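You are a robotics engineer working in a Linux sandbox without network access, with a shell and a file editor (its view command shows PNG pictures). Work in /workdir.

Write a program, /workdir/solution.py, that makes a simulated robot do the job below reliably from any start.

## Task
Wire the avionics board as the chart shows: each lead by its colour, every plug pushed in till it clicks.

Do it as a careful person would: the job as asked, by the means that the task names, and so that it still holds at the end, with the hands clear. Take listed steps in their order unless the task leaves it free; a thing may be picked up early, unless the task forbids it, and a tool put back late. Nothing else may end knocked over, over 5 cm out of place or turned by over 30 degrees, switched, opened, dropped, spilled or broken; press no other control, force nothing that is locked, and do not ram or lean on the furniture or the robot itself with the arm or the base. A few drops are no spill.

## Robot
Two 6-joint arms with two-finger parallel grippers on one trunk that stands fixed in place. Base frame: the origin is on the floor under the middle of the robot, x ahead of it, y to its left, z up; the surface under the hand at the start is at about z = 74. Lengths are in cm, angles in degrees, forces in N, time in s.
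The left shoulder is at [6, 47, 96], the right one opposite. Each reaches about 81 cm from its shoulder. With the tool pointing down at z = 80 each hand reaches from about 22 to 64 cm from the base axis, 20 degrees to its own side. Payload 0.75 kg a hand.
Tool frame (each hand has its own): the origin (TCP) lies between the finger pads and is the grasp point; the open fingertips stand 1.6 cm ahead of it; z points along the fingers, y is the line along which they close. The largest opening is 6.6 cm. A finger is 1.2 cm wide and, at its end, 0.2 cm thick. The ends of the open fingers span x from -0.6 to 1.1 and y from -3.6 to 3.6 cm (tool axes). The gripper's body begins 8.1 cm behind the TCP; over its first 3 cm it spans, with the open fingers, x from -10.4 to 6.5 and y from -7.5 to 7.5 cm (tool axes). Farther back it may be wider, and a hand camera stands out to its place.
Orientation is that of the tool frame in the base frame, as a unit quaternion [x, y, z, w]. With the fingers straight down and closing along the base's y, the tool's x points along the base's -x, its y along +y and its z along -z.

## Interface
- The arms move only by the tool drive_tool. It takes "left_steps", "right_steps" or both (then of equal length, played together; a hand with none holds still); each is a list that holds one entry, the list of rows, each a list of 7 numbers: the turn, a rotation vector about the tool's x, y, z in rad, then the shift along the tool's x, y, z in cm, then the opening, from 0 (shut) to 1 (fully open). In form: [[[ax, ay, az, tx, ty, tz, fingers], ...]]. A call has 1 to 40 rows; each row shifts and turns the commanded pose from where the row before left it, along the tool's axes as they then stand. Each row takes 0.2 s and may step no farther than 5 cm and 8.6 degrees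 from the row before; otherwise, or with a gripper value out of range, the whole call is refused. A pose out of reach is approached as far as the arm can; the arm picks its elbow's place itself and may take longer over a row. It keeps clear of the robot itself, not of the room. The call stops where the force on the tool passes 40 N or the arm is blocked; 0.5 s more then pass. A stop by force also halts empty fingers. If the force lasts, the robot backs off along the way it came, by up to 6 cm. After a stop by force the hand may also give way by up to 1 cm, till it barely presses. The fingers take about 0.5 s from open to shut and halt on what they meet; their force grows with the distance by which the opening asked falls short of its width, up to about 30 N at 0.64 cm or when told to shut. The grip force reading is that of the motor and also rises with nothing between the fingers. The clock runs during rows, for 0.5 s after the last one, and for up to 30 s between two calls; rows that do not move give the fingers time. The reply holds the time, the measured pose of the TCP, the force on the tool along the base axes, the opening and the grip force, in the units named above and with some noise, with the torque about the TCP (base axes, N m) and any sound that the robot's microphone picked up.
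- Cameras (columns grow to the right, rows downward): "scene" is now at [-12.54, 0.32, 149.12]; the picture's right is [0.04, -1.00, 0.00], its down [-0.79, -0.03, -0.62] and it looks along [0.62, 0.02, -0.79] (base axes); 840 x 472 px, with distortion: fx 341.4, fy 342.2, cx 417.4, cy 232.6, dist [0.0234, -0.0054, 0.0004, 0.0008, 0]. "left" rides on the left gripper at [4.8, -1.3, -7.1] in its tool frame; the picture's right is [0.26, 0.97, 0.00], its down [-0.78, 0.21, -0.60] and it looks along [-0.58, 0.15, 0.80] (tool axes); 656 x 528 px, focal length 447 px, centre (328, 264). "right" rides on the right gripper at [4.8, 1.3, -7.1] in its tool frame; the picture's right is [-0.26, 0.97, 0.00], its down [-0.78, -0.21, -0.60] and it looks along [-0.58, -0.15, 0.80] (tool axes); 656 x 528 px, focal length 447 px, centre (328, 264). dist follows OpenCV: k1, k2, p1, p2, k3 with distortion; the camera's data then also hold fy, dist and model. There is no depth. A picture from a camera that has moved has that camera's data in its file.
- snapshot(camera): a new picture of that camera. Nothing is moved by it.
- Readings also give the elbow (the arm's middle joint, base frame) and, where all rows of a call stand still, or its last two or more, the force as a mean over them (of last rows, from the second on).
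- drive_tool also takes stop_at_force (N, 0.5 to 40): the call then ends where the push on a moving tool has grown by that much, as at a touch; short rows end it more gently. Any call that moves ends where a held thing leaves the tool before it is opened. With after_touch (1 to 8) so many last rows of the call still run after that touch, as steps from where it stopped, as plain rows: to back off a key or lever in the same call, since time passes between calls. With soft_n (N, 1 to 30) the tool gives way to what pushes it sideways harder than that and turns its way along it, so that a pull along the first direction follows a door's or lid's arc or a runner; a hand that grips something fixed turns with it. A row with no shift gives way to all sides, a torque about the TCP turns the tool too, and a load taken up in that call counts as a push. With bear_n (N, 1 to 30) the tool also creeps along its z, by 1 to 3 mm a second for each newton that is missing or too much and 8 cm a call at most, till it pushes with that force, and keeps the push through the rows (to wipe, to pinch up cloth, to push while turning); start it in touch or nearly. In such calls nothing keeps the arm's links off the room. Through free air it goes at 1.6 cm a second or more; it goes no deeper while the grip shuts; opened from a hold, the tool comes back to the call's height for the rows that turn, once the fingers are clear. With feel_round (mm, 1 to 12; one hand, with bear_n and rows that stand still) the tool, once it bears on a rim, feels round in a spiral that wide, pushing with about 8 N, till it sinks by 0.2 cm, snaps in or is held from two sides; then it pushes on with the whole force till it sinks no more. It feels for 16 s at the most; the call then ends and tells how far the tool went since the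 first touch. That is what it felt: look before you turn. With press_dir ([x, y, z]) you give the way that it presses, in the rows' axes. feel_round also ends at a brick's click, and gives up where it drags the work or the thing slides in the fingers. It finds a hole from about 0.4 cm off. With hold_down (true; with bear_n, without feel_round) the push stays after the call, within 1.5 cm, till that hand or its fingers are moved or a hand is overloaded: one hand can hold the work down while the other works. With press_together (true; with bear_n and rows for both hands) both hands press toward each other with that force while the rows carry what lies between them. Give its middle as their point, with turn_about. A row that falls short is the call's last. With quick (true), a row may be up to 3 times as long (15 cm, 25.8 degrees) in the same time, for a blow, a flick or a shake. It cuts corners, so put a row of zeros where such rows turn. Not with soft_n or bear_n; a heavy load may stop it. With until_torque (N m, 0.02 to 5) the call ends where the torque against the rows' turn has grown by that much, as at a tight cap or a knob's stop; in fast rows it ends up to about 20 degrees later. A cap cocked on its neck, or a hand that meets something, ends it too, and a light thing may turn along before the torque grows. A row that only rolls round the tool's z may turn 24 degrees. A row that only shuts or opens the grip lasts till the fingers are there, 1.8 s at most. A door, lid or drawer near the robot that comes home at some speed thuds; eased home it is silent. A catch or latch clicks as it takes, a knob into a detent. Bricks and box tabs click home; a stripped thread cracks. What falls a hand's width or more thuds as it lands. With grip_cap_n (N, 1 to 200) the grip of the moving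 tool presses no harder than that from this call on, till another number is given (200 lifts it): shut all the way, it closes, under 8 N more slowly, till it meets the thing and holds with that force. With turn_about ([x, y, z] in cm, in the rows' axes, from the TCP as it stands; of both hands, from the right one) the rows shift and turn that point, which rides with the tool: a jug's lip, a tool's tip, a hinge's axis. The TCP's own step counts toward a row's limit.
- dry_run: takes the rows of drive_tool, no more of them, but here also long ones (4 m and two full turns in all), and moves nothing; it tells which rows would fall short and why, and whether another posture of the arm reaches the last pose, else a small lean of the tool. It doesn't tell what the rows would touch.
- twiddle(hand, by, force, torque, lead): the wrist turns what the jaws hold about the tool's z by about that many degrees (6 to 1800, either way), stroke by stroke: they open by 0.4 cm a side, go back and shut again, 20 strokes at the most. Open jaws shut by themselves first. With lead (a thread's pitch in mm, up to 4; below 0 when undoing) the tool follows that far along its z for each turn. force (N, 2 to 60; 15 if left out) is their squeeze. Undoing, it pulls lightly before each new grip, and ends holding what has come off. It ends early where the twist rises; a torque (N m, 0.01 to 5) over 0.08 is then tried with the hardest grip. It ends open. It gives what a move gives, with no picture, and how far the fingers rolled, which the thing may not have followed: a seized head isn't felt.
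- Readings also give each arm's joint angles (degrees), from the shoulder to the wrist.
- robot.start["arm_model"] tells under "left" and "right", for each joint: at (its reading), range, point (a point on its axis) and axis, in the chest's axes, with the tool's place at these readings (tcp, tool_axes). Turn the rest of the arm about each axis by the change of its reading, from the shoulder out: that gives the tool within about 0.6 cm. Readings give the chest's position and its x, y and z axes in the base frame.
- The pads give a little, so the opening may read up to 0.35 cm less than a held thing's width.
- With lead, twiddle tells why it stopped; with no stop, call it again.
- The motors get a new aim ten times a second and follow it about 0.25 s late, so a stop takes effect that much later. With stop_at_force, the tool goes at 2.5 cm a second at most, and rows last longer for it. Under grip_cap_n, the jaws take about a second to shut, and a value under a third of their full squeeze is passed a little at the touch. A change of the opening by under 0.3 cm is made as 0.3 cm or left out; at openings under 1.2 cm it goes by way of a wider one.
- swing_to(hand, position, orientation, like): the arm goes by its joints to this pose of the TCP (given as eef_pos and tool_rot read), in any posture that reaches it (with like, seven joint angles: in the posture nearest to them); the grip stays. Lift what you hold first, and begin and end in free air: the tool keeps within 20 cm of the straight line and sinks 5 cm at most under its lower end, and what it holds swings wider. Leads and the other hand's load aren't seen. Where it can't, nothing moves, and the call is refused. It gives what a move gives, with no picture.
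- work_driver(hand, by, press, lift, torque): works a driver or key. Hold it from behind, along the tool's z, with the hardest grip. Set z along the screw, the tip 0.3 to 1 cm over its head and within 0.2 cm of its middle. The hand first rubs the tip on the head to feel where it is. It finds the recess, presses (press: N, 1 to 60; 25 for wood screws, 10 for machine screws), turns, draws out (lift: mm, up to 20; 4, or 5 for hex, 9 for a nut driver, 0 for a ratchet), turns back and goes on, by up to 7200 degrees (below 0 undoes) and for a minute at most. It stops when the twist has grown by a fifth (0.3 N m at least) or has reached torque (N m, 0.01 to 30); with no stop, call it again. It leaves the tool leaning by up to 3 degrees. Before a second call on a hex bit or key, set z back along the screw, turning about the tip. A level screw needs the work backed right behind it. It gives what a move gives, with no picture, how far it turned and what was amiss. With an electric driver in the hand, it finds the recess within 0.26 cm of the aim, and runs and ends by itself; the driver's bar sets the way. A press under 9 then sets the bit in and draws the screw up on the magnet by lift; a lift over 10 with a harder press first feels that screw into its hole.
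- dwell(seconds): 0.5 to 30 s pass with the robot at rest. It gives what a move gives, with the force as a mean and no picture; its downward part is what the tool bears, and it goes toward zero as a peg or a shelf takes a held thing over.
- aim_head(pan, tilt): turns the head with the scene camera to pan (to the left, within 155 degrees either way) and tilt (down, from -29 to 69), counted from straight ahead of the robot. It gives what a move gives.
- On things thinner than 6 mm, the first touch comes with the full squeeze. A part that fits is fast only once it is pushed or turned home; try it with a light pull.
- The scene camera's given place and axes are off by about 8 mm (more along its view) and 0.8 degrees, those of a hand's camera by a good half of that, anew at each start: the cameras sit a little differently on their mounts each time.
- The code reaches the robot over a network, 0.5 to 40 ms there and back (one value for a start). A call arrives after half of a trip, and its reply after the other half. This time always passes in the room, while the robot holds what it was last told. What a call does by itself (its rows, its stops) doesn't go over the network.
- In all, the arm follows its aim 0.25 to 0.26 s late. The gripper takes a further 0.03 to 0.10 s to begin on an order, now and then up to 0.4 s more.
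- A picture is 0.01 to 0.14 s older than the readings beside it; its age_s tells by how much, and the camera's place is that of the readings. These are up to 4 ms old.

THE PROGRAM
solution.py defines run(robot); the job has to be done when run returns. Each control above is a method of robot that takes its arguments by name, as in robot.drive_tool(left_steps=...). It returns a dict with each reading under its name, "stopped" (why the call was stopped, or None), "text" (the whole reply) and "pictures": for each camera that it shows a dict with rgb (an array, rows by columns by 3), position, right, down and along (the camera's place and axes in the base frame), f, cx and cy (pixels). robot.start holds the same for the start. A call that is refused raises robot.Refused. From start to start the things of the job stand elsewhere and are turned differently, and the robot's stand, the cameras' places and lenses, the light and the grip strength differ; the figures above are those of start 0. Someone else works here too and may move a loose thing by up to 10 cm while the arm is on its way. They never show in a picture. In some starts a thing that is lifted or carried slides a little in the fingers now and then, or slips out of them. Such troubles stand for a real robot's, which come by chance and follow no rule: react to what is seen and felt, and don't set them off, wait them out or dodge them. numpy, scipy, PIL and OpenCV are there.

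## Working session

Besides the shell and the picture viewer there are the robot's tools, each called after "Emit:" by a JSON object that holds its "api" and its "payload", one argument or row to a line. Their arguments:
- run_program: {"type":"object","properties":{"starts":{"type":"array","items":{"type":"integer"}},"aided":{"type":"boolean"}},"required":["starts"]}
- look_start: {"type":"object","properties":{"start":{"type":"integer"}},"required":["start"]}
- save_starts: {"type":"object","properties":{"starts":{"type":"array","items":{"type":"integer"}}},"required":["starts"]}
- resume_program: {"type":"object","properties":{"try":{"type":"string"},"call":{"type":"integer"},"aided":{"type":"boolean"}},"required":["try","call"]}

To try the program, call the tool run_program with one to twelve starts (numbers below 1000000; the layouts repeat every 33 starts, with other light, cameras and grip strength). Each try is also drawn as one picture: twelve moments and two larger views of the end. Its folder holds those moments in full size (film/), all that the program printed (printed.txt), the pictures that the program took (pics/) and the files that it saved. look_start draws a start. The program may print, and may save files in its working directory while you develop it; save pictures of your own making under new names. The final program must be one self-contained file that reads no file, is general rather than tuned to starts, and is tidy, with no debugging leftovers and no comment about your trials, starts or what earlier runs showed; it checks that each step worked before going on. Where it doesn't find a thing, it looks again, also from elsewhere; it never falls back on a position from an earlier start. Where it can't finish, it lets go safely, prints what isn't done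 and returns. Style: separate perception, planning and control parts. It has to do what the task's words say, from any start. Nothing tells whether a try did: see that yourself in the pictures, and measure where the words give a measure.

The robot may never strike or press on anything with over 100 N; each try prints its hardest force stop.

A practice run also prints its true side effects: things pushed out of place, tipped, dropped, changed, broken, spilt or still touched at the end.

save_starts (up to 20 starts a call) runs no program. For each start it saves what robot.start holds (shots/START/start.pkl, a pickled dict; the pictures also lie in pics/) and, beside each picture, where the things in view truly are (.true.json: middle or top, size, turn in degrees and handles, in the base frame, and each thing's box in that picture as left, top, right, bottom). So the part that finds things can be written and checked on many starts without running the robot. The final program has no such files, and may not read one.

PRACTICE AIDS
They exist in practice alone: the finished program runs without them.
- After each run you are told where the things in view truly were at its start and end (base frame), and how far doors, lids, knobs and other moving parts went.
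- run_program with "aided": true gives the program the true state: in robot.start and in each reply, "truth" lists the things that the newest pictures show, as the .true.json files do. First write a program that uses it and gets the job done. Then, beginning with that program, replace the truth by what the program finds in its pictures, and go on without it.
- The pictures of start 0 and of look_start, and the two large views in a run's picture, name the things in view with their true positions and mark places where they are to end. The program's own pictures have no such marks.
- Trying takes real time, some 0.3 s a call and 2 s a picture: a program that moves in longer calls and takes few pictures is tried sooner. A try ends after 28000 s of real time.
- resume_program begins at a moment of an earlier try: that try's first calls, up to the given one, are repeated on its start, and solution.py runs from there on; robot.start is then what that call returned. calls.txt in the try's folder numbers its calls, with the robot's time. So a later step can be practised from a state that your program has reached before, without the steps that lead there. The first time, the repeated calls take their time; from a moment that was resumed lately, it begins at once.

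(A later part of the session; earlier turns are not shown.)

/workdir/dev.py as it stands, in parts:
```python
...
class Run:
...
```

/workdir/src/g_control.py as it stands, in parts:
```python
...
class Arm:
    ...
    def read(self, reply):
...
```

View /workdir/v/m.png

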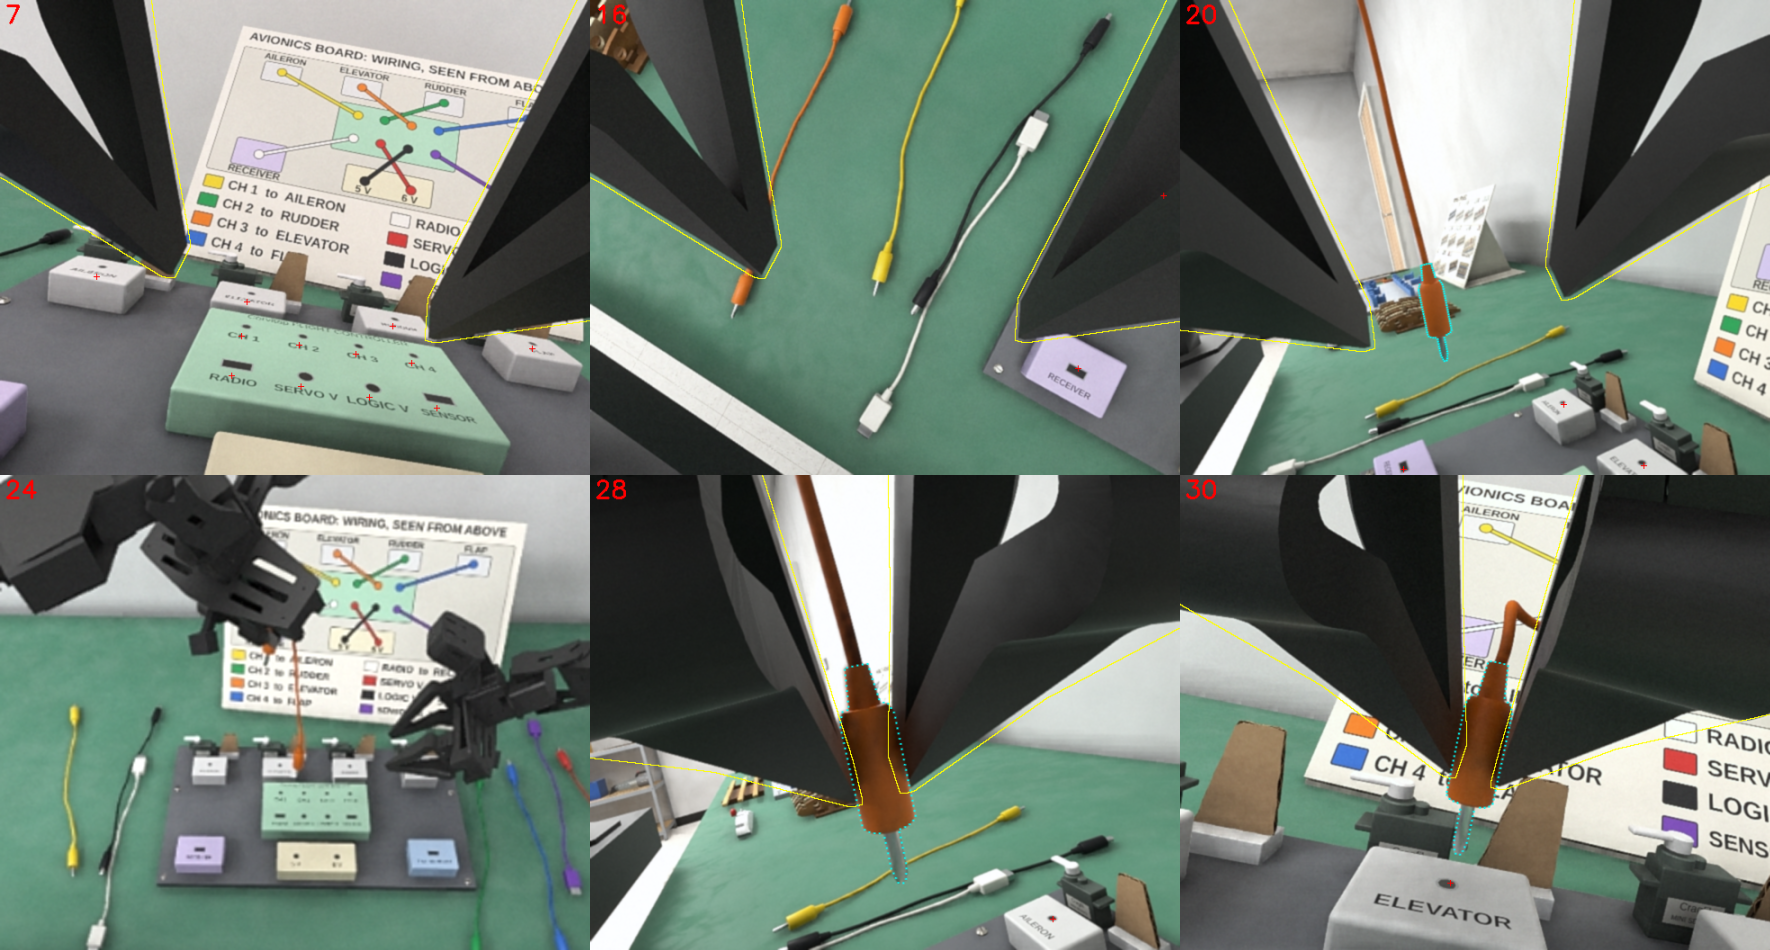

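```bash
cd /workdir; python - <<'E'
exec(open('dev.py').read())
r=Run('011')
for e in r.log:
    if e[0]=='call' and e[1]>=68: d=e[3]; print(e[1],d['t'],d['left_eef_pos'],d['left_tool_rot'],d['left_ft_force'],d['left_finger_gap'],d['left_grasp_force'],d['stopped'])
im=cv2.imread(r.dir+'/film.png'); print(im.shape); cv2.imwrite('v/m.png',im[-620:])
E
```

```text
69 81.8 [49.59, 1.29, 81.2] [0.065, 0.902, -0.048, 0.425] [0.3, -0.1, 1.1] 1.06 21.9 None
70 82.5 [49.33, 1.59, 80.78] [0.072, 0.903, -0.038, 0.422] [2.6, -4.3, -1.9] 1.06 22.6 None
71 83.2 [49.58, 1.67, 80.88] [0.068, 0.903, -0.042, 0.423] [0.1, 0.6, -2.3] 1.06 21.7 None
72 84.0 [49.6, 1.62, 81.02] [0.07, 0.903, -0.041, 0.422] [-1.2, 0.2, -1.9] 1.06 22.0 None
73 102.5 [49.32, 1.33, 80.54] [0.052, 0.891, -0.058, 0.448] [5.4, -3.5, 8.7] 1.06 22.4 None
74 103.7 [47.31, 1.54, 79.25] [0.092, 0.909, -0.028, 0.405] [2.2, -5.6, 1.6] 1.09 22.0 None
(1000, 1280, 3)
```

View /workdir/v/m.png

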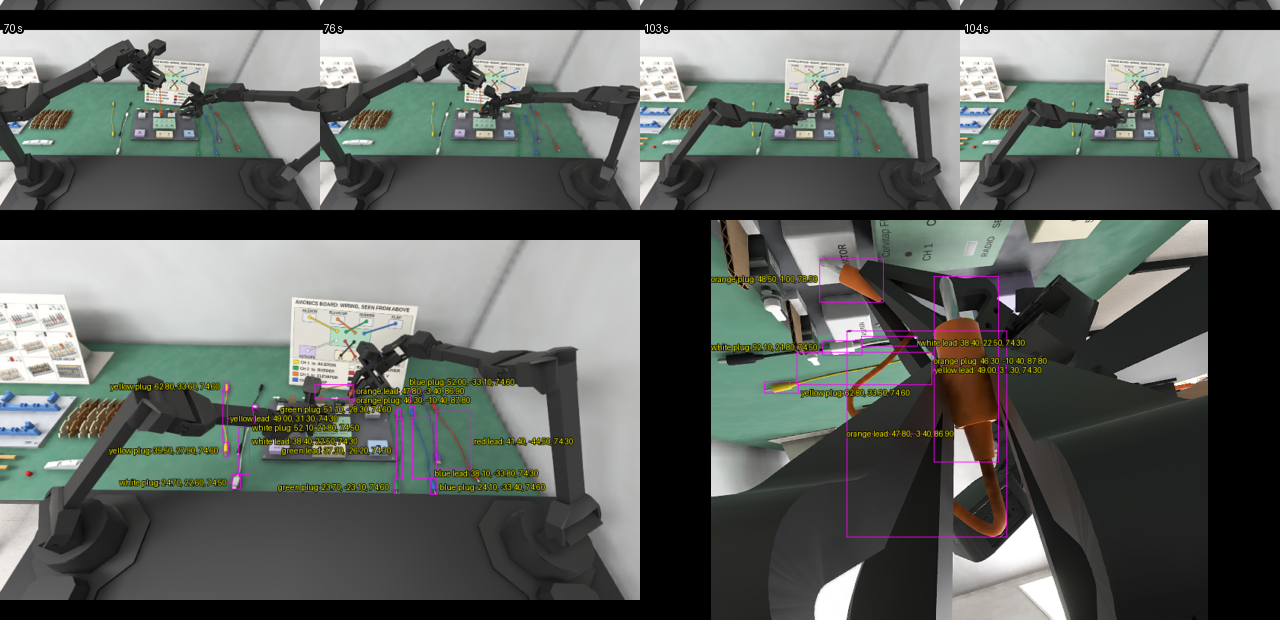

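```bash
cd /workdir && wc -l src/*.py && cat src/0_head.py src/a_geometry.py src/b_models.py
```

```text
   11 src/0_head.py
  162 src/a_geometry.py
  101 src/b_models.py
  147 src/c_picture.py
  163 src/d_plugs.py
  205 src/e_board.py
  146 src/f_planning.py
  124 src/g_control.py
  345 src/h_skills.py
 1404 total
"""Wires the avionics board with two arms.

One hand lifts a lead by a plug, the other takes the end that then hangs free, and both plugs are pushed
home from above. The hand cameras calibrate the arms on the board's sockets and measure every plug.
"""
from dataclasses import dataclass
from itertools import permutations, product

import cv2
import numpy as np
from scipy.spatial.transform import Rotation

# =============================================================================
# Geometry (cm, radians unless a name says degrees; poses are 4 x 4 matrices)
# =============================================================================

UP = np.array([0.0, 0.0, 1.0])


def unit(v):
    return v / np.maximum(np.linalg.norm(v, axis=-1, keepdims=True), 1e-9)


def rotation(rotvec):
    return cv2.Rodrigues(np.asarray(rotvec, float))[0]


def rotvec_of(R):
    return Rotation.from_matrix(R).as_rotvec()


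def pose(R=None, p=(0, 0, 0)):
    T = np.eye(4)
    if R is not None:
        T[:3, :3] = R
    T[:3, 3] = p
    return T


def inverse(T):
    return pose(T[:3, :3].T, -T[:3, :3].T @ T[:3, 3])


def carry(T, points):
    """Points given in frame T, in T's parent frame."""
    return np.asarray(points, float) @ T[:3, :3].T + T[:3, 3]


def nudged(T, twist):
    """T shifted by twist[:3] and turned by twist[3:], along its own axes."""
    return T @ pose(rotation(twist[3:6]), twist[:3])


def twist_between(A, B):
    D = inverse(A) @ B
    return np.r_[D[:3, 3], rotvec_of(D[:3, :3])]


def shifted(T, offset):
    return pose(T[:3, :3], T[:3, 3] + offset)


def blend(A, B, share):
    return nudged(A, share * twist_between(A, B))


def heading(azimuth_deg):
    a = np.radians(azimuth_deg)
    return np.array([np.cos(a), np.sin(a), 0.0])


def azimuth_of(v):
    return np.degrees(np.arctan2(v[1], v[0]))


def angle_between(a, b):
    return np.degrees(np.arccos(np.clip(unit(a) @ unit(b), -1, 1)))


def frame_along(z, y_hint):
    """Axes with the given z, and y as near to the hint as may be."""
    z = unit(np.asarray(z, float))
    x = unit(np.cross(y_hint, z))
    return np.column_stack([x, np.cross(z, x), z])


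def tool_axes(azimuth_deg, tilt_deg):
    """Fingers down and closing across the azimuth, their tips swung towards it by the tilt."""
    t = np.radians(tilt_deg)
    return frame_along(heading(azimuth_deg) * np.sin(t) - UP * np.cos(t), heading(azimuth_deg + 90))


def spread(shift, turn_deg):
    """Covariance of a twist from standard deviations (one or three of each)."""
    return np.diag(np.r_[np.broadcast_to(shift, 3), np.radians(np.broadcast_to(turn_deg, 3))] ** 2)


class Chain:
    """The six moving joints of an arm."""

    def __init__(self, model, chest):
        self.moving = [i for i, (low, high) in enumerate(model["range"]) if high > low]
        self.zero = np.radians(model["at"])[self.moving]
        self.limits = np.radians(model["range"])[self.moving]
        self.points = carry(chest, np.array(model["point"])[self.moving])
        self.axes = unit(np.array(model["axis"])[self.moving] @ chest[:3, :3].T)
        axes = Rotation.from_matrix(np.transpose(model["tool_axes"])).as_matrix()
        self.tool = chest @ pose(axes, model["tcp"])
        self.shoulder = self.points[1]

    def links(self, q):
        """Tool pose, and each joint's point and axis."""
        R, t = np.eye(3), np.zeros(3)
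        points, axes = np.empty((6, 3)), np.empty((6, 3))
        for i, turn in enumerate(q - self.zero):
            points[i], axes[i] = R @ self.points[i] + t, R @ self.axes[i]
            R = R @ rotation(self.axes[i] * turn)
            t = points[i] - R @ self.points[i]
        return pose(R, t) @ self.tool, points, axes

    def forward(self, q):
        return self.links(q)[0]

    def jacobian(self, q):
        """Tool pose, and the tool's twist in base axes for each joint."""
        T, points, axes = self.links(q)
        return T, np.vstack([np.cross(axes, T[:3, 3] - points).T, axes.T])

    def posture(self, goal):
        """Joint angles for a tool pose with the elbow up and the wrist bent forward, or None beyond reach."""
        upper, fore = self.points[2] - self.shoulder, self.points[4] - self.points[2]
        wrist = carry(goal @ inverse(self.tool), self.points[4]) - self.shoulder
        a, b, c = (np.linalg.norm(v) for v in (upper, fore, wrist))
        if not 15 < c < a + b:
            return None
        ahead = unit((upper + fore) * [1, 1, 0])
        rise = np.arcsin(wrist[2] / c)
        upper_turn = rise + np.arccos((a * a + c * c - b * b) / (2 * a * c)) - np.arctan2(upper[2], upper @ ahead)
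        fore_turn = rise - np.arccos((b * b + c * c - a * a) / (2 * b * c)) - np.arctan2(fore[2], fore @ ahead)
        senses = np.sign([self.axes[0, 2], *np.cross(self.axes[1:3], ahead)[:, 2]])
        turns = senses * [np.radians(azimuth_of(wrist) - azimuth_of(ahead)), upper_turn, fore_turn - upper_turn]
        arm = np.linalg.multi_dot([rotation(axis * turn) for axis, turn in zip(self.axes, turns)])
        basis = np.column_stack([self.axes[3], self.axes[4], np.cross(self.axes[3], self.axes[4])])
        M = basis.T @ arm.T @ goal[:3, :3] @ self.tool[:3, :3].T @ rotation(self.axes[4] * self.zero[4]) @ basis
        bend = np.arccos(np.clip(M[0, 0], -1, 1)) - self.zero[4]
        q = self.zero + np.r_[turns, np.arctan2(M[1, 0], -M[2, 0]), bend, np.arctan2(M[0, 1], M[0, 2])]
        return (q + np.pi) % (2 * np.pi) - np.pi

    def between(self, start, end, shares, lift=0.0):
        """Joint angles on the way: the wrist's joints turn evenly and the tool goes straight, or in an arch."""
        a, b = self.forward(start)[:3, 3], self.forward(end)[:3, 3]
        path, bend = [], np.zeros(6)
        for share in shares:
            q = start + share * (end - start)
            for _ in range(3):
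                T, J = self.jacobian(q + bend)
                J, miss = J[:3, :3], a + share * (b - a) + lift * np.sin(np.pi * share) ** 0.7 * UP - T[:3, 3]
                bend[:3] += np.clip(np.linalg.solve(J.T @ J + 2 * np.eye(3), J.T @ miss), -0.2, 0.2)
            path.append(q + bend)
        return path

    def solve(self, goal, q):
        """Joint angles for a tool pose, near q."""
        q, weight = np.array(q), np.array([1, 1, 1, 20, 20, 20.0])
        for _ in range(20):
            T, J = self.jacobian(q)
            miss = weight * np.r_[goal[:3, 3] - T[:3, 3], rotvec_of(goal[:3, :3] @ T[:3, :3].T)]
            if np.abs(miss).max() < 2e-3:
                break
            J = J * weight[:, None]
            step = np.linalg.solve(J.T @ J + 0.05 * np.eye(6), J.T @ miss)
            q += step * min(1.0, 0.4 / np.abs(step).max())
        return q

# =============================================================================
# What the things of the job and the gripper are like
# =============================================================================

SIDES = ("left", "right")
OTHER = {"left": "right", "right": "left"}
OUTWARD = {"left": 1, "right": -1}

# The board's frame lies in the plane of the sockets, amid the flight controller's; x points away from the robot.
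SOCKETS = {
    "CH1": (2, 4.8), "CH2": (2, 1.6), "CH3": (2, -1.6), "CH4": (2, -4.8),
    "RADIO": (-2, 4.8), "SERVO V": (-2, 1.6), "LOGIC V": (-2, -1.6), "SENSOR": (-2, -4.8),
    "AILERON": (7, 15), "ELEVATOR": (7, 5), "RUDDER": (7, -5), "FLAP": (7, -15),
    "5 V": (-8.4, 2.6), "6 V": (-8.4, -2.6), "RECEIVER": (-7.6, 15), "TILT SENSOR": (-7.6, -15),
}
SOCKET_HEIGHT, PLATE_DEPTH, PLATE_HALF = 3.2, 2.1, (11.6, 20.4)
# Each module's top: middle, half size and colour.
MODULES = [
    ((-0.3, 0), (4.1, 7.2), (150, 186, 157)), ((-8.4, 0), (2.2, 5), (197, 191, 170)),
    ((-7.65, 15), (2.25, 3), (175, 164, 194)), ((-7.65, -15), (2.25, 3), (167, 190, 211)),
    *(((6.7, y), (1.8, 2.4), (197, 198, 195)) for y in (15, 5, -5, -15)),
]
USUAL_TABLE_Z = 74.0
CORD_LENGTH, CORD_WIDTH, BODY_LENGTH, RELIEF_LENGTH = 23.0, 0.35, 2.6, 0.9


def ring(radius, z):
    turn = np.linspace(0, 2 * np.pi, 20, endpoint=False)
    return np.column_stack([radius * np.cos(turn), radius * np.sin(turn), np.full(20, z)])


def slab(half_x, half_y, z):
    return np.array([(x, y, z) for x in (-half_x, half_x) for y in (-half_y, half_y)], float)


class Plug:
    """A kind of plug. Its frame is on the shoulder that meets the socket; z runs to the tip, y along its width."""

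    def __init__(self, thickness, width, pin_thickness, pin_width, pin_length):
        self.thickness, self.width, self.pin_length = thickness, width, pin_length
        self.round = thickness == width
        r, back = width / 2, -BODY_LENGTH
        if self.round:
            body = [ring(r - 0.04, 0), ring(r, -0.05), ring(r, back + 0.25), ring(r - 0.1, back)]
            pin = [ring(pin_width / 2, 0), ring(pin_width / 2, pin_length - 0.35), ring(pin_width / 4, pin_length)]
        else:
            body = [slab(thickness / 2 - x, r - y, z) for inset, x, y in ((0, .1, .1), (.1, 0, .1), (.1, .1, 0))
                    for z in (-inset, back + inset)]
            pin = [slab(pin_thickness / 2, pin_width / 2, z) for z in (0, pin_length - 0.3)]
            pin.append(slab(pin_thickness / 4, pin_width / 2, pin_length))
        relief = [ring(0.35, back), ring(0.25, back - RELIEF_LENGTH)]
        self.parts = [np.vstack(part) for part in (body, relief, pin)]
        self.tip = np.array([0, 0, pin_length])


JACK, BARREL, USB = Plug(1.2, 1.2, 0.35, 0.35, 1.4), Plug(1.2, 1.2, 0.55, 0.55, 1.0), Plug(1.0, 1.7, 0.45, 1.22, 0.9)
MIDDLE = np.array([0, 0, -BODY_LENGTH / 2])
CORD_END = np.array([0, 0, -BODY_LENGTH - RELIEF_LENGTH])


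@dataclass(frozen=True)
class Lead:
    colour: str
    plug: Plug
    sockets: tuple


# The chart, in an order that leaves the way to each socket free: the far row first.
CHART = (
    Lead("orange", JACK, ("CH3", "ELEVATOR")), Lead("green", JACK, ("CH2", "RUDDER")),
    Lead("yellow", JACK, ("CH1", "AILERON")), Lead("blue", JACK, ("CH4", "FLAP")),
    Lead("white", USB, ("RADIO", "RECEIVER")), Lead("purple", USB, ("SENSOR", "TILT SENSOR")),
    Lead("red", BARREL, ("SERVO V", "6 V")), Lead("black", BARREL, ("LOGIC V", "5 V")),
)
# Hue and its tolerance in degrees, and the least saturation.
HUES = {"red": (1, 11, 0.42), "orange": (24, 9, 0.55), "yellow": (50, 11, 0.5), "green": (140, 20, 0.47),
        "blue": (219, 18, 0.45), "purple": (270, 20, 0.36)}

FULL_GAP = 6.6
# Sections of a finger along the tool's z: its span in x, and in y from the gripping plane outward.
FINGER = ((1.71, (-0.23, 0.78), (0.01, 0.2)), (-2.0, (-1.56, 1.48), (0.38, 1.96)), (-5.2, (-3.0, 2.6), (0.7, 3.3)))


def finger_parts(gap, first=0):
    """The two fingers between a section and the next, as convex parts in the tool's frame."""
    return [np.array([(x, sign * (gap / 2 + y), z) for z, xs, ys in FINGER[first:first + 2] for x in xs for y in ys])
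            for sign in (1, -1)]


def gripper_balls(side, gap):
    """The gripper as rows of centre (tool frame) and radius."""
    edges = ((1.55, -0.1, 0.63, 0.1, 0.17), (0.9, -0.25, 0.65, 0.3, 0.3), (0.1, -0.4, 0.65, 0.55, 0.45),
             (-0.9, -0.55, 0.65, 0.85, 0.65), (-2.1, -0.8, 0.7, 1.15, 0.85), (-3.6, -1.4, 1.3, 1.1, 1.0),
             (-5.2, -2.0, 2.0, 1.1, 1.1), (-6.7, -1.8, 1.4, 1.1, 1.1))
    fingers = [(x, sign * (gap / 2 + y), z, r) for z, *xs, y, r in edges for x in xs for sign in (1, -1)]
    rail = [(x, y, -8.6, 1.6) for x in (-1.5, 0.3) for y in np.linspace(-6.1, 6.1, 7)]
    camera = [(5.4, -1.3 * OUTWARD[side], -8.0, 1.4), (3.2, -1.3 * OUTWARD[side], -8.8, 1.0)]
    housing = [(x, y, z, 1.7) for x, z in ((-10.1, -11.7), (-7.7, -12.6)) for y in (-0.9, 0.9)]
    wrist = [(-4.8, 0, -12.5, 2.0), (0, 0, -12, 3.2), (0, 0, -15.5, 3.2), (0, 0, -19.5, 3.4)]
    return np.array(fingers + rail + camera + housing + wrist)
```

```bash
cd /workdir && cat src/c_picture.py src/d_plugs.py
```

```text
# =============================================================================
# Perception: pictures and outlines
# =============================================================================

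def ramp(x, low, high):
    """0 at low, 1 at high, linear between."""
    return np.clip((x - low) / (high - low), 0, 1)


class Picture:
    """A colour-balanced picture with its lens and its camera's best known pose."""

    def __init__(self, data, gains=(1, 1, 1)):
        rgb = data["rgb"].astype(np.float32) * np.float32(gains)
        self.focal = float(data["f"])
        self.centre = np.array([data["cx"], data["cy"]]) - 0.5
        if "dist" in data:
            lens = np.array([[self.focal, 0, data["cx"]], [0, data.get("fy", self.focal), data["cy"]], [0, 0, 1]])
            ideal = np.array([[self.focal, 0, data["cx"]], [0, self.focal, data["cy"]], [0, 0, 1]])
            rgb = cv2.undistort(rgb, lens, np.array(data["dist"], float), None, ideal)
        self.rgb = cv2.GaussianBlur(rgb, (0, 0), 0.7)
        self.size = np.array(rgb.shape[1::-1])
        axes = np.column_stack([data["right"], data["down"], data["along"]])
        self.pose = pose(Rotation.from_matrix(axes).as_matrix(), data["position"])
        self.hidden = np.zeros(rgb.shape[:2], np.uint8)

    def pixels(self, seen):
        """Pixels of points in the camera's frame."""
        return self.focal * seen[..., :2] / np.maximum(seen[..., 2:], 0.5) + self.centre

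    def project(self, points):
        return self.pixels(carry(inverse(self.pose), points))

    def rays(self, pixels):
        flat = (np.asarray(pixels, float) - self.centre) / self.focal
        return unit(np.concatenate([flat, np.ones_like(flat[..., :1])], -1)) @ self.pose[:3, :3].T

    def on_level(self, pixels, z):
        """Where the pixels' rays meet a level plane."""
        rays, eye = self.rays(pixels), self.pose[:3, 3]
        return eye + rays * (z - eye[2]) / np.minimum(rays[..., 2:], -1e-3)

    def shows(self, pixels, margin=3):
        inside = ((pixels > margin) & (pixels < self.size - 1 - margin)).all(-1)
        return inside & (lookup(self.hidden, pixels) == 0)

    def slopes(self, T, points):
        """Pixels of an object's points, and their change with a twist of its pose T in the camera's frame."""
        seen = carry(T, points)
        depth = np.maximum(seen[:, 2], 0.5)
        lens = np.zeros((len(seen), 2, 3))
        lens[:, 0, 0] = lens[:, 1, 1] = 1
        lens[:, :, 2] = -seen[:, :2] / depth[:, None]
        shift = self.focal / depth[:, None, None] * lens @ T[:3, :3]
        return self.pixels(seen), np.concatenate([shift, np.cross(points[:, None], shift)], 2)


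def lookup(image, pixels):
    """Nearest pixels' values."""
    at = np.rint(pixels).astype(np.int32)
    return image[np.clip(at[..., 1], 0, image.shape[0] - 1), np.clip(at[..., 0], 0, image.shape[1] - 1)]


def sample(image, grid):
    """Interpolated values on a two-dimensional grid of pixels."""
    return cv2.remap(image, grid.astype(np.float32), None, cv2.INTER_LINEAR, borderMode=cv2.BORDER_REPLICATE)


def outline(picture, parts, T, count=110):
    """Points on the common outline of convex parts: place on the object, outward normal in the picture, part."""
    rings = []
    for corners in parts:
        pixels = picture.pixels(carry(T, corners))
        order = cv2.convexHull(pixels.astype(np.float32), returnPoints=False).ravel()
        sides = np.roll(pixels[order], -1, 0) - pixels[order]
        normals = unit(sides[:, ::-1] * [1, -1])
        rings.append((corners[order], pixels[order], normals, np.linalg.norm(sides, axis=1)))
    step = max(2.0, sum(ring[3].sum() for ring in rings) / count)
    found = []
    for i, (corners, pixels, normals, lengths) in enumerate(rings):
        ends = np.cumsum(lengths)
        along = np.arange(step / 2, ends[-1], step)
        side = np.searchsorted(ends, along)
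        share = 1 - (ends[side] - along) / lengths[side]
        points = corners[side] + share[:, None] * (np.roll(corners, -1, 0) - corners)[side]
        at = picture.pixels(carry(T, points))
        free = np.ones(len(at), bool)
        for j, (_, other, other_normals, _) in enumerate(rings):
            if j != i:
                free &= np.einsum("pkd,kd->pk", at[:, None] - other, other_normals).max(1) > 1.5
        found.append((points[free], normals[side][free], np.full(free.sum(), i)))
    return [np.concatenate(column) for column in zip(*found)]


def find_edges(picture, pixels, normals, reach, belongs):
    """Offset of the likeliest colour step along each normal, and how clear it is (0 to 1).

    belongs(inner, outer) rates the colours on the two sides of each step.
    """
    offsets = np.arange(-reach - 3, reach + 3.01, 0.5)
    grid = pixels[:, None] + offsets[None, :, None] * normals[:, None]
    aside = 1.2 * (normals[:, ::-1] * [1, -1])[:, None]
    colours = sum(sample(picture.rgb, grid + k * aside) for k in (-1, 0, 1)) / 3
    inner, outer, offsets = colours[:, 2:-10], colours[:, 10:-2], offsets[6:-6]
    across = outer - inner
    contrast = np.linalg.norm(across, axis=2)
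    slope = np.einsum("psc,psc->ps", colours[:, 7:-5] - colours[:, 5:-7], across) / (contrast + 1e-3)
    rating = belongs(inner, outer)
    peak = np.zeros_like(slope, bool)
    peak[:, 1:-1] = (slope[:, 1:-1] >= slope[:, :-2]) & (slope[:, 1:-1] > slope[:, 2:])
    score = peak * np.sqrt(np.maximum(slope, 0)) * rating * np.exp(-0.7 * (offsets / reach) ** 2)
    rows, best = np.arange(len(pixels)), np.clip(score.argmax(1), 1, len(offsets) - 2)
    before, at, after = (slope[rows, best + k] for k in (-1, 0, 1))
    fine = np.clip(0.25 * (after - before) / np.maximum(2 * at - before - after, 1e-3), -0.3, 0.3)
    clear = (score[rows, best] > 0) * ramp(contrast[rows, best], 7, 25) * ramp(rating[rows, best], 0.1, 0.5)
    return offsets[best] + fine, clear


def fit_outline(picture, parts, prior, covariance, belongs, reaches, start=None, usable=None):
    """Pose in the camera's frame that lays an object's outline on the picture's edges.

    Gives the pose, its covariance, and the share of each part's visible outline that lies on an edge.
    """
    T, bias = prior if start is None else start, 0.0
    pull = np.zeros((7, 7))
    pull[:6, :6], pull[6, 6] = np.linalg.inv(covariance), 1 / 0.4 ** 2
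    for reach in reaches:
        points, normals, part = outline(picture, parts, T)
        pixels = picture.pixels(carry(T, points))
        keep = picture.shows(pixels) & (True if usable is None else usable(points))
        if keep.sum() < 8:
            return T, covariance, np.zeros(len(parts))
        points, normals, part, pixels = points[keep], normals[keep], part[keep], pixels[keep]
        offsets, clear = find_edges(picture, pixels, normals, reach, lambda a, b: belongs(a, b, part[:, None]))
        edges = np.sum(pixels * normals, 1) + offsets
        for tolerance in np.maximum(reach * np.array([0.7, 0.4, 0.25, 0.2]), 0.7):
            pixels, slopes = picture.slopes(T, points)
            misses = edges - np.sum(pixels * normals, 1) - bias
            J = np.c_[np.einsum("pd,pdk->pk", normals, slopes), np.ones(len(misses))]
            weights = clear / (1 + (misses / tolerance) ** 2) ** 2 / (1.5 * tolerance) ** 2
            information = J.T * weights @ J + pull
            step = np.linalg.solve(information, J.T @ (weights * misses) + pull @ np.r_[twist_between(T, prior), -bias])
            T, bias = nudged(T, step), bias + step[6]
    agrees = clear * (np.abs(misses) < 1.5)
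    support = np.array([agrees[part == i].sum() / max(3, np.sum(part == i)) for i in range(len(parts))])
    return T, np.linalg.inv(information)[:6, :6], support

# =============================================================================
# Perception: plugs
# =============================================================================

def likeness(rgb, colour):
    """How like a lead's colour each pixel is, 0 to 1."""
    red, green, blue = rgb[..., 0], rgb[..., 1], rgb[..., 2]
    value = np.maximum(np.maximum(red, green), blue)
    chroma = value - np.minimum(np.minimum(red, green), blue)
    saturation = chroma / (value + 6)
    if colour == "white":
        return ramp(saturation, 0.26, 0.16) * ramp(value, 60, 110)
    if colour == "black":
        return ramp(value, 85, 55) * ramp(chroma, 20, 11)
    hue, tolerance, least = HUES[colour]
    turn = np.degrees(np.arctan2((green - blue) * 0.866, red - (green + blue) / 2)) - hue
    return ramp(np.abs((turn + 180) % 360 - 180), 1.4 * tolerance, 0.7 * tolerance) * ramp(saturation, least - 0.08, least + 0.04)


def edge_rating(inner, outer, contrast=1.0):
    """How well an edge suits a lead, from the likeness on its two sides."""
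    return np.maximum(ramp(inner - outer, 0.1, 0.6), 0.55 * inner * contrast)


@dataclass
class Sighting:
    """A plug's pose, with the covariance of a twist of it and a mark from 0 to 1 for how well it was seen."""
    pose: np.ndarray
    covariance: np.ndarray
    mark: float = 0.0

    @property
    def middle(self):
        return carry(self.pose, MIDDLE)


class EdgeMaps:
    """For each of 16 directions, where a shrunk picture has the edge of something in a lead's colour."""
    PAD = 64

    def __init__(self, picture, colour, scale):
        self.scale = scale
        rgb = cv2.resize(picture.rgb, None, fx=scale, fy=scale, interpolation=cv2.INTER_AREA)
        hidden = cv2.resize(picture.hidden, rgb.shape[1::-1], interpolation=cv2.INTER_NEAREST) > 0
        like = likeness(rgb, colour).astype(np.float32)
        self.size = np.array(like.shape[::-1])
        self.inside, self.edges = self.padded(like, hidden, 0.6), []
        for turn in np.arange(16) * np.pi / 8:
            moves = [np.float32([[1, 0, d * np.cos(turn)], [0, 1, d * np.sin(turn)]]) for d in (1.5, -1.5)]
            (like_in, like_out), (rgb_in, rgb_out) = (
                [cv2.warpAffine(image, move, like.shape[::-1], borderMode=cv2.BORDER_REPLICATE) for move in moves]
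                for image in (like, rgb))
            contrast = ramp(np.abs(rgb_in - rgb_out).sum(2), 12, 45)
            self.edges.append(self.padded(cv2.dilate(edge_rating(like_in, like_out, contrast) * contrast, None), hidden, 0.35))

    def padded(self, image, hidden, neutral):
        return np.pad(np.where(hidden, neutral, image).astype(np.float32), self.PAD, constant_values=neutral)

    def scores(self, picture, plug, T, low, high):
        """How well a plug that looks as at T fits with its middle at each pixel from low to high."""
        middle = picture.pixels(carry(T, MIDDLE))
        points, normals, part = outline(picture, plug.parts, T, 60)
        points, normals = points[part < 2], normals[part < 2]
        directions = np.rint(np.arctan2(normals[:, 1], normals[:, 0]) * 8 / np.pi).astype(int) % 16
        core = [MIDDLE + 0.6 * (point - MIDDLE) for point in points[::3]]

        def mean(images, places):
            total = np.zeros((high - low)[::-1], np.float32)
            for image, pixel in zip(images, picture.pixels(carry(T, places))):
                x, y = low + self.PAD + np.clip(np.rint((pixel - middle) * self.scale).astype(int), -self.PAD, self.PAD)
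                total += image[y:y + total.shape[0], x:x + total.shape[1]]
            return total / len(places)

        return mean([self.edges[k] for k in directions], points) * mean([self.inside] * len(core), core)


def search_plug(picture, lead, guesses, radius, count=4):
    """Rough poses (camera frame) where the picture shows a plug like one of the guesses, within radius of the first."""
    middle = carry(guesses[0], MIDDLE)
    if middle[2] < 4:
        return []
    density = picture.focal / middle[2]
    maps = EdgeMaps(picture, lead.colour, min(1.0, 13 / density))
    centre, reach = picture.pixels(middle) * maps.scale, radius * density * maps.scale
    low, high = (np.clip(centre + d, 0, maps.size).astype(int) for d in (-reach, reach + 1))
    if (high <= low).any():
        return []
    scores = np.array([maps.scores(picture, lead.plug, T, low, high) for T in guesses])
    best, which, found = scores.max(0), scores.argmax(0), []
    while len(found) < count and best.max() > 0.2:
        y, x = np.unravel_index(best.argmax(), best.shape)
        T = guesses[which[y, x]]
        was = carry(T, MIDDLE)
        now = np.r_[((low + [x, y] + 0.5) / maps.scale - 0.5 - picture.centre) / picture.focal, 1] * was[2]
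        found.append(shifted(T, now - was))
        cv2.circle(best, (int(x), int(y)), int(density * maps.scale), 0, -1)
    return found


def fit_plug(picture, lead, prior, covariance, start):
    """Sighting in the camera's frame that comes of fitting the plug's outline from a rough pose."""
    def belongs(inner, outer, part):
        metal = 0.5 * ramp(np.ptp(inner, axis=-1) / (inner.max(-1) + 6), 0.4, 0.25)
        return np.where(part == 2, metal, edge_rating(likeness(inner, lead.colour), likeness(outer, lead.colour)))

    density = picture.focal / carry(start, MIDDLE)[2]
    reaches = [max(3, round(density * size)) for size in (0.25, 0.15, 0.08)]
    T, covariance, support = fit_outline(picture, lead.plug.parts, prior, covariance, belongs, reaches, start)
    core = picture.pixels(carry(T, MIDDLE + 0.6 * (lead.plug.parts[0] - MIDDLE)))
    core = core[picture.shows(core)]
    filled = likeness(lookup(picture.rgb, core), lead.colour).mean() if len(core) > 3 else 0.0
    return Sighting(T, covariance, float(support @ [0.6, 0.3, 0.1] * ramp(filled, 0.2, 0.7)))


def turned_about_middle(T, rotvec):
    return T @ pose(None, MIDDLE) @ pose(rotation(rotvec)) @ pose(None, -MIDDLE)


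def find_plug(picture, lead, expected):
    """The best sighting of a plug near where it is expected, or None."""
    prior, covariance = inverse(picture.pose) @ expected.pose, expected.covariance
    middle = carry(prior, MIDDLE)
    sight = prior[:3, :3].T @ unit(middle)
    depth_doubt = np.sqrt(sight @ covariance[:3, :3] @ sight) / np.linalg.norm(middle)
    turn_doubt = np.sqrt(sight[:2] @ covariance[3:5, 3:5] @ sight[:2])

    def steps(doubt, step):
        count = min(3, int(2.2 * doubt / step + 0.5))
        return step * np.array(sorted(range(-count, count + 1), key=abs))

    rolls = [0] if lead.plug.round else steps(np.sqrt(covariance[5, 5]), 0.5)
    guesses = [shifted(nudged(turned_about_middle(prior, sight * turn), [0, 0, 0, 0, 0, roll]), middle * np.expm1(far))
               for far in steps(depth_doubt, 0.11) for turn in steps(turn_doubt, 0.16) for roll in rolls]
    radius = 0.5 + 3 * np.sqrt(np.diag(covariance)[:3].max())
    found = [fit_plug(picture, lead, prior, covariance, T) for T in search_plug(picture, lead, guesses, radius)]

    def merit(sighting):
        miss = twist_between(prior, sighting.pose)
        return sighting.mark - 0.008 * miss @ np.linalg.solve(covariance, miss)

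    best = max(found, key=merit, default=None)
    if best is None or merit(best) < 0.4:
        return None
    return Sighting(picture.pose @ best.pose, best.covariance, best.mark)


def lying_plugs(picture, lead, floor_z):
    """All sightings of a lead's plugs that lie on a level floor, best first."""
    height = floor_z + lead.plug.thickness / 2
    centre, to_camera = picture.on_level(picture.centre, height), inverse(picture.pose)

    def lying(middle, direction):
        return to_camera @ pose(frame_along(direction, np.cross(UP, direction)), middle) @ pose(None, -MIDDLE)

    found = []
    for T in search_plug(picture, lead, [lying(centre, heading(a)) for a in range(0, 360, 10)], 60, 6):
        direction = (picture.pose @ T)[:3, 2]
        T = lying(picture.on_level(picture.pixels(carry(T, MIDDLE)), height), direction)
        seen = fit_plug(picture, lead, T, spread((0.4, 1, 1), (10, 4, 4)), T)
        if seen.mark > 0.5 and all(np.linalg.norm(carry(picture.pose, seen.middle) - s.middle) > 1 for s in found):
            found.append(Sighting(picture.pose @ seen.pose, seen.covariance, seen.mark))
    return sorted(found, key=lambda sighting: -sighting.mark)
```

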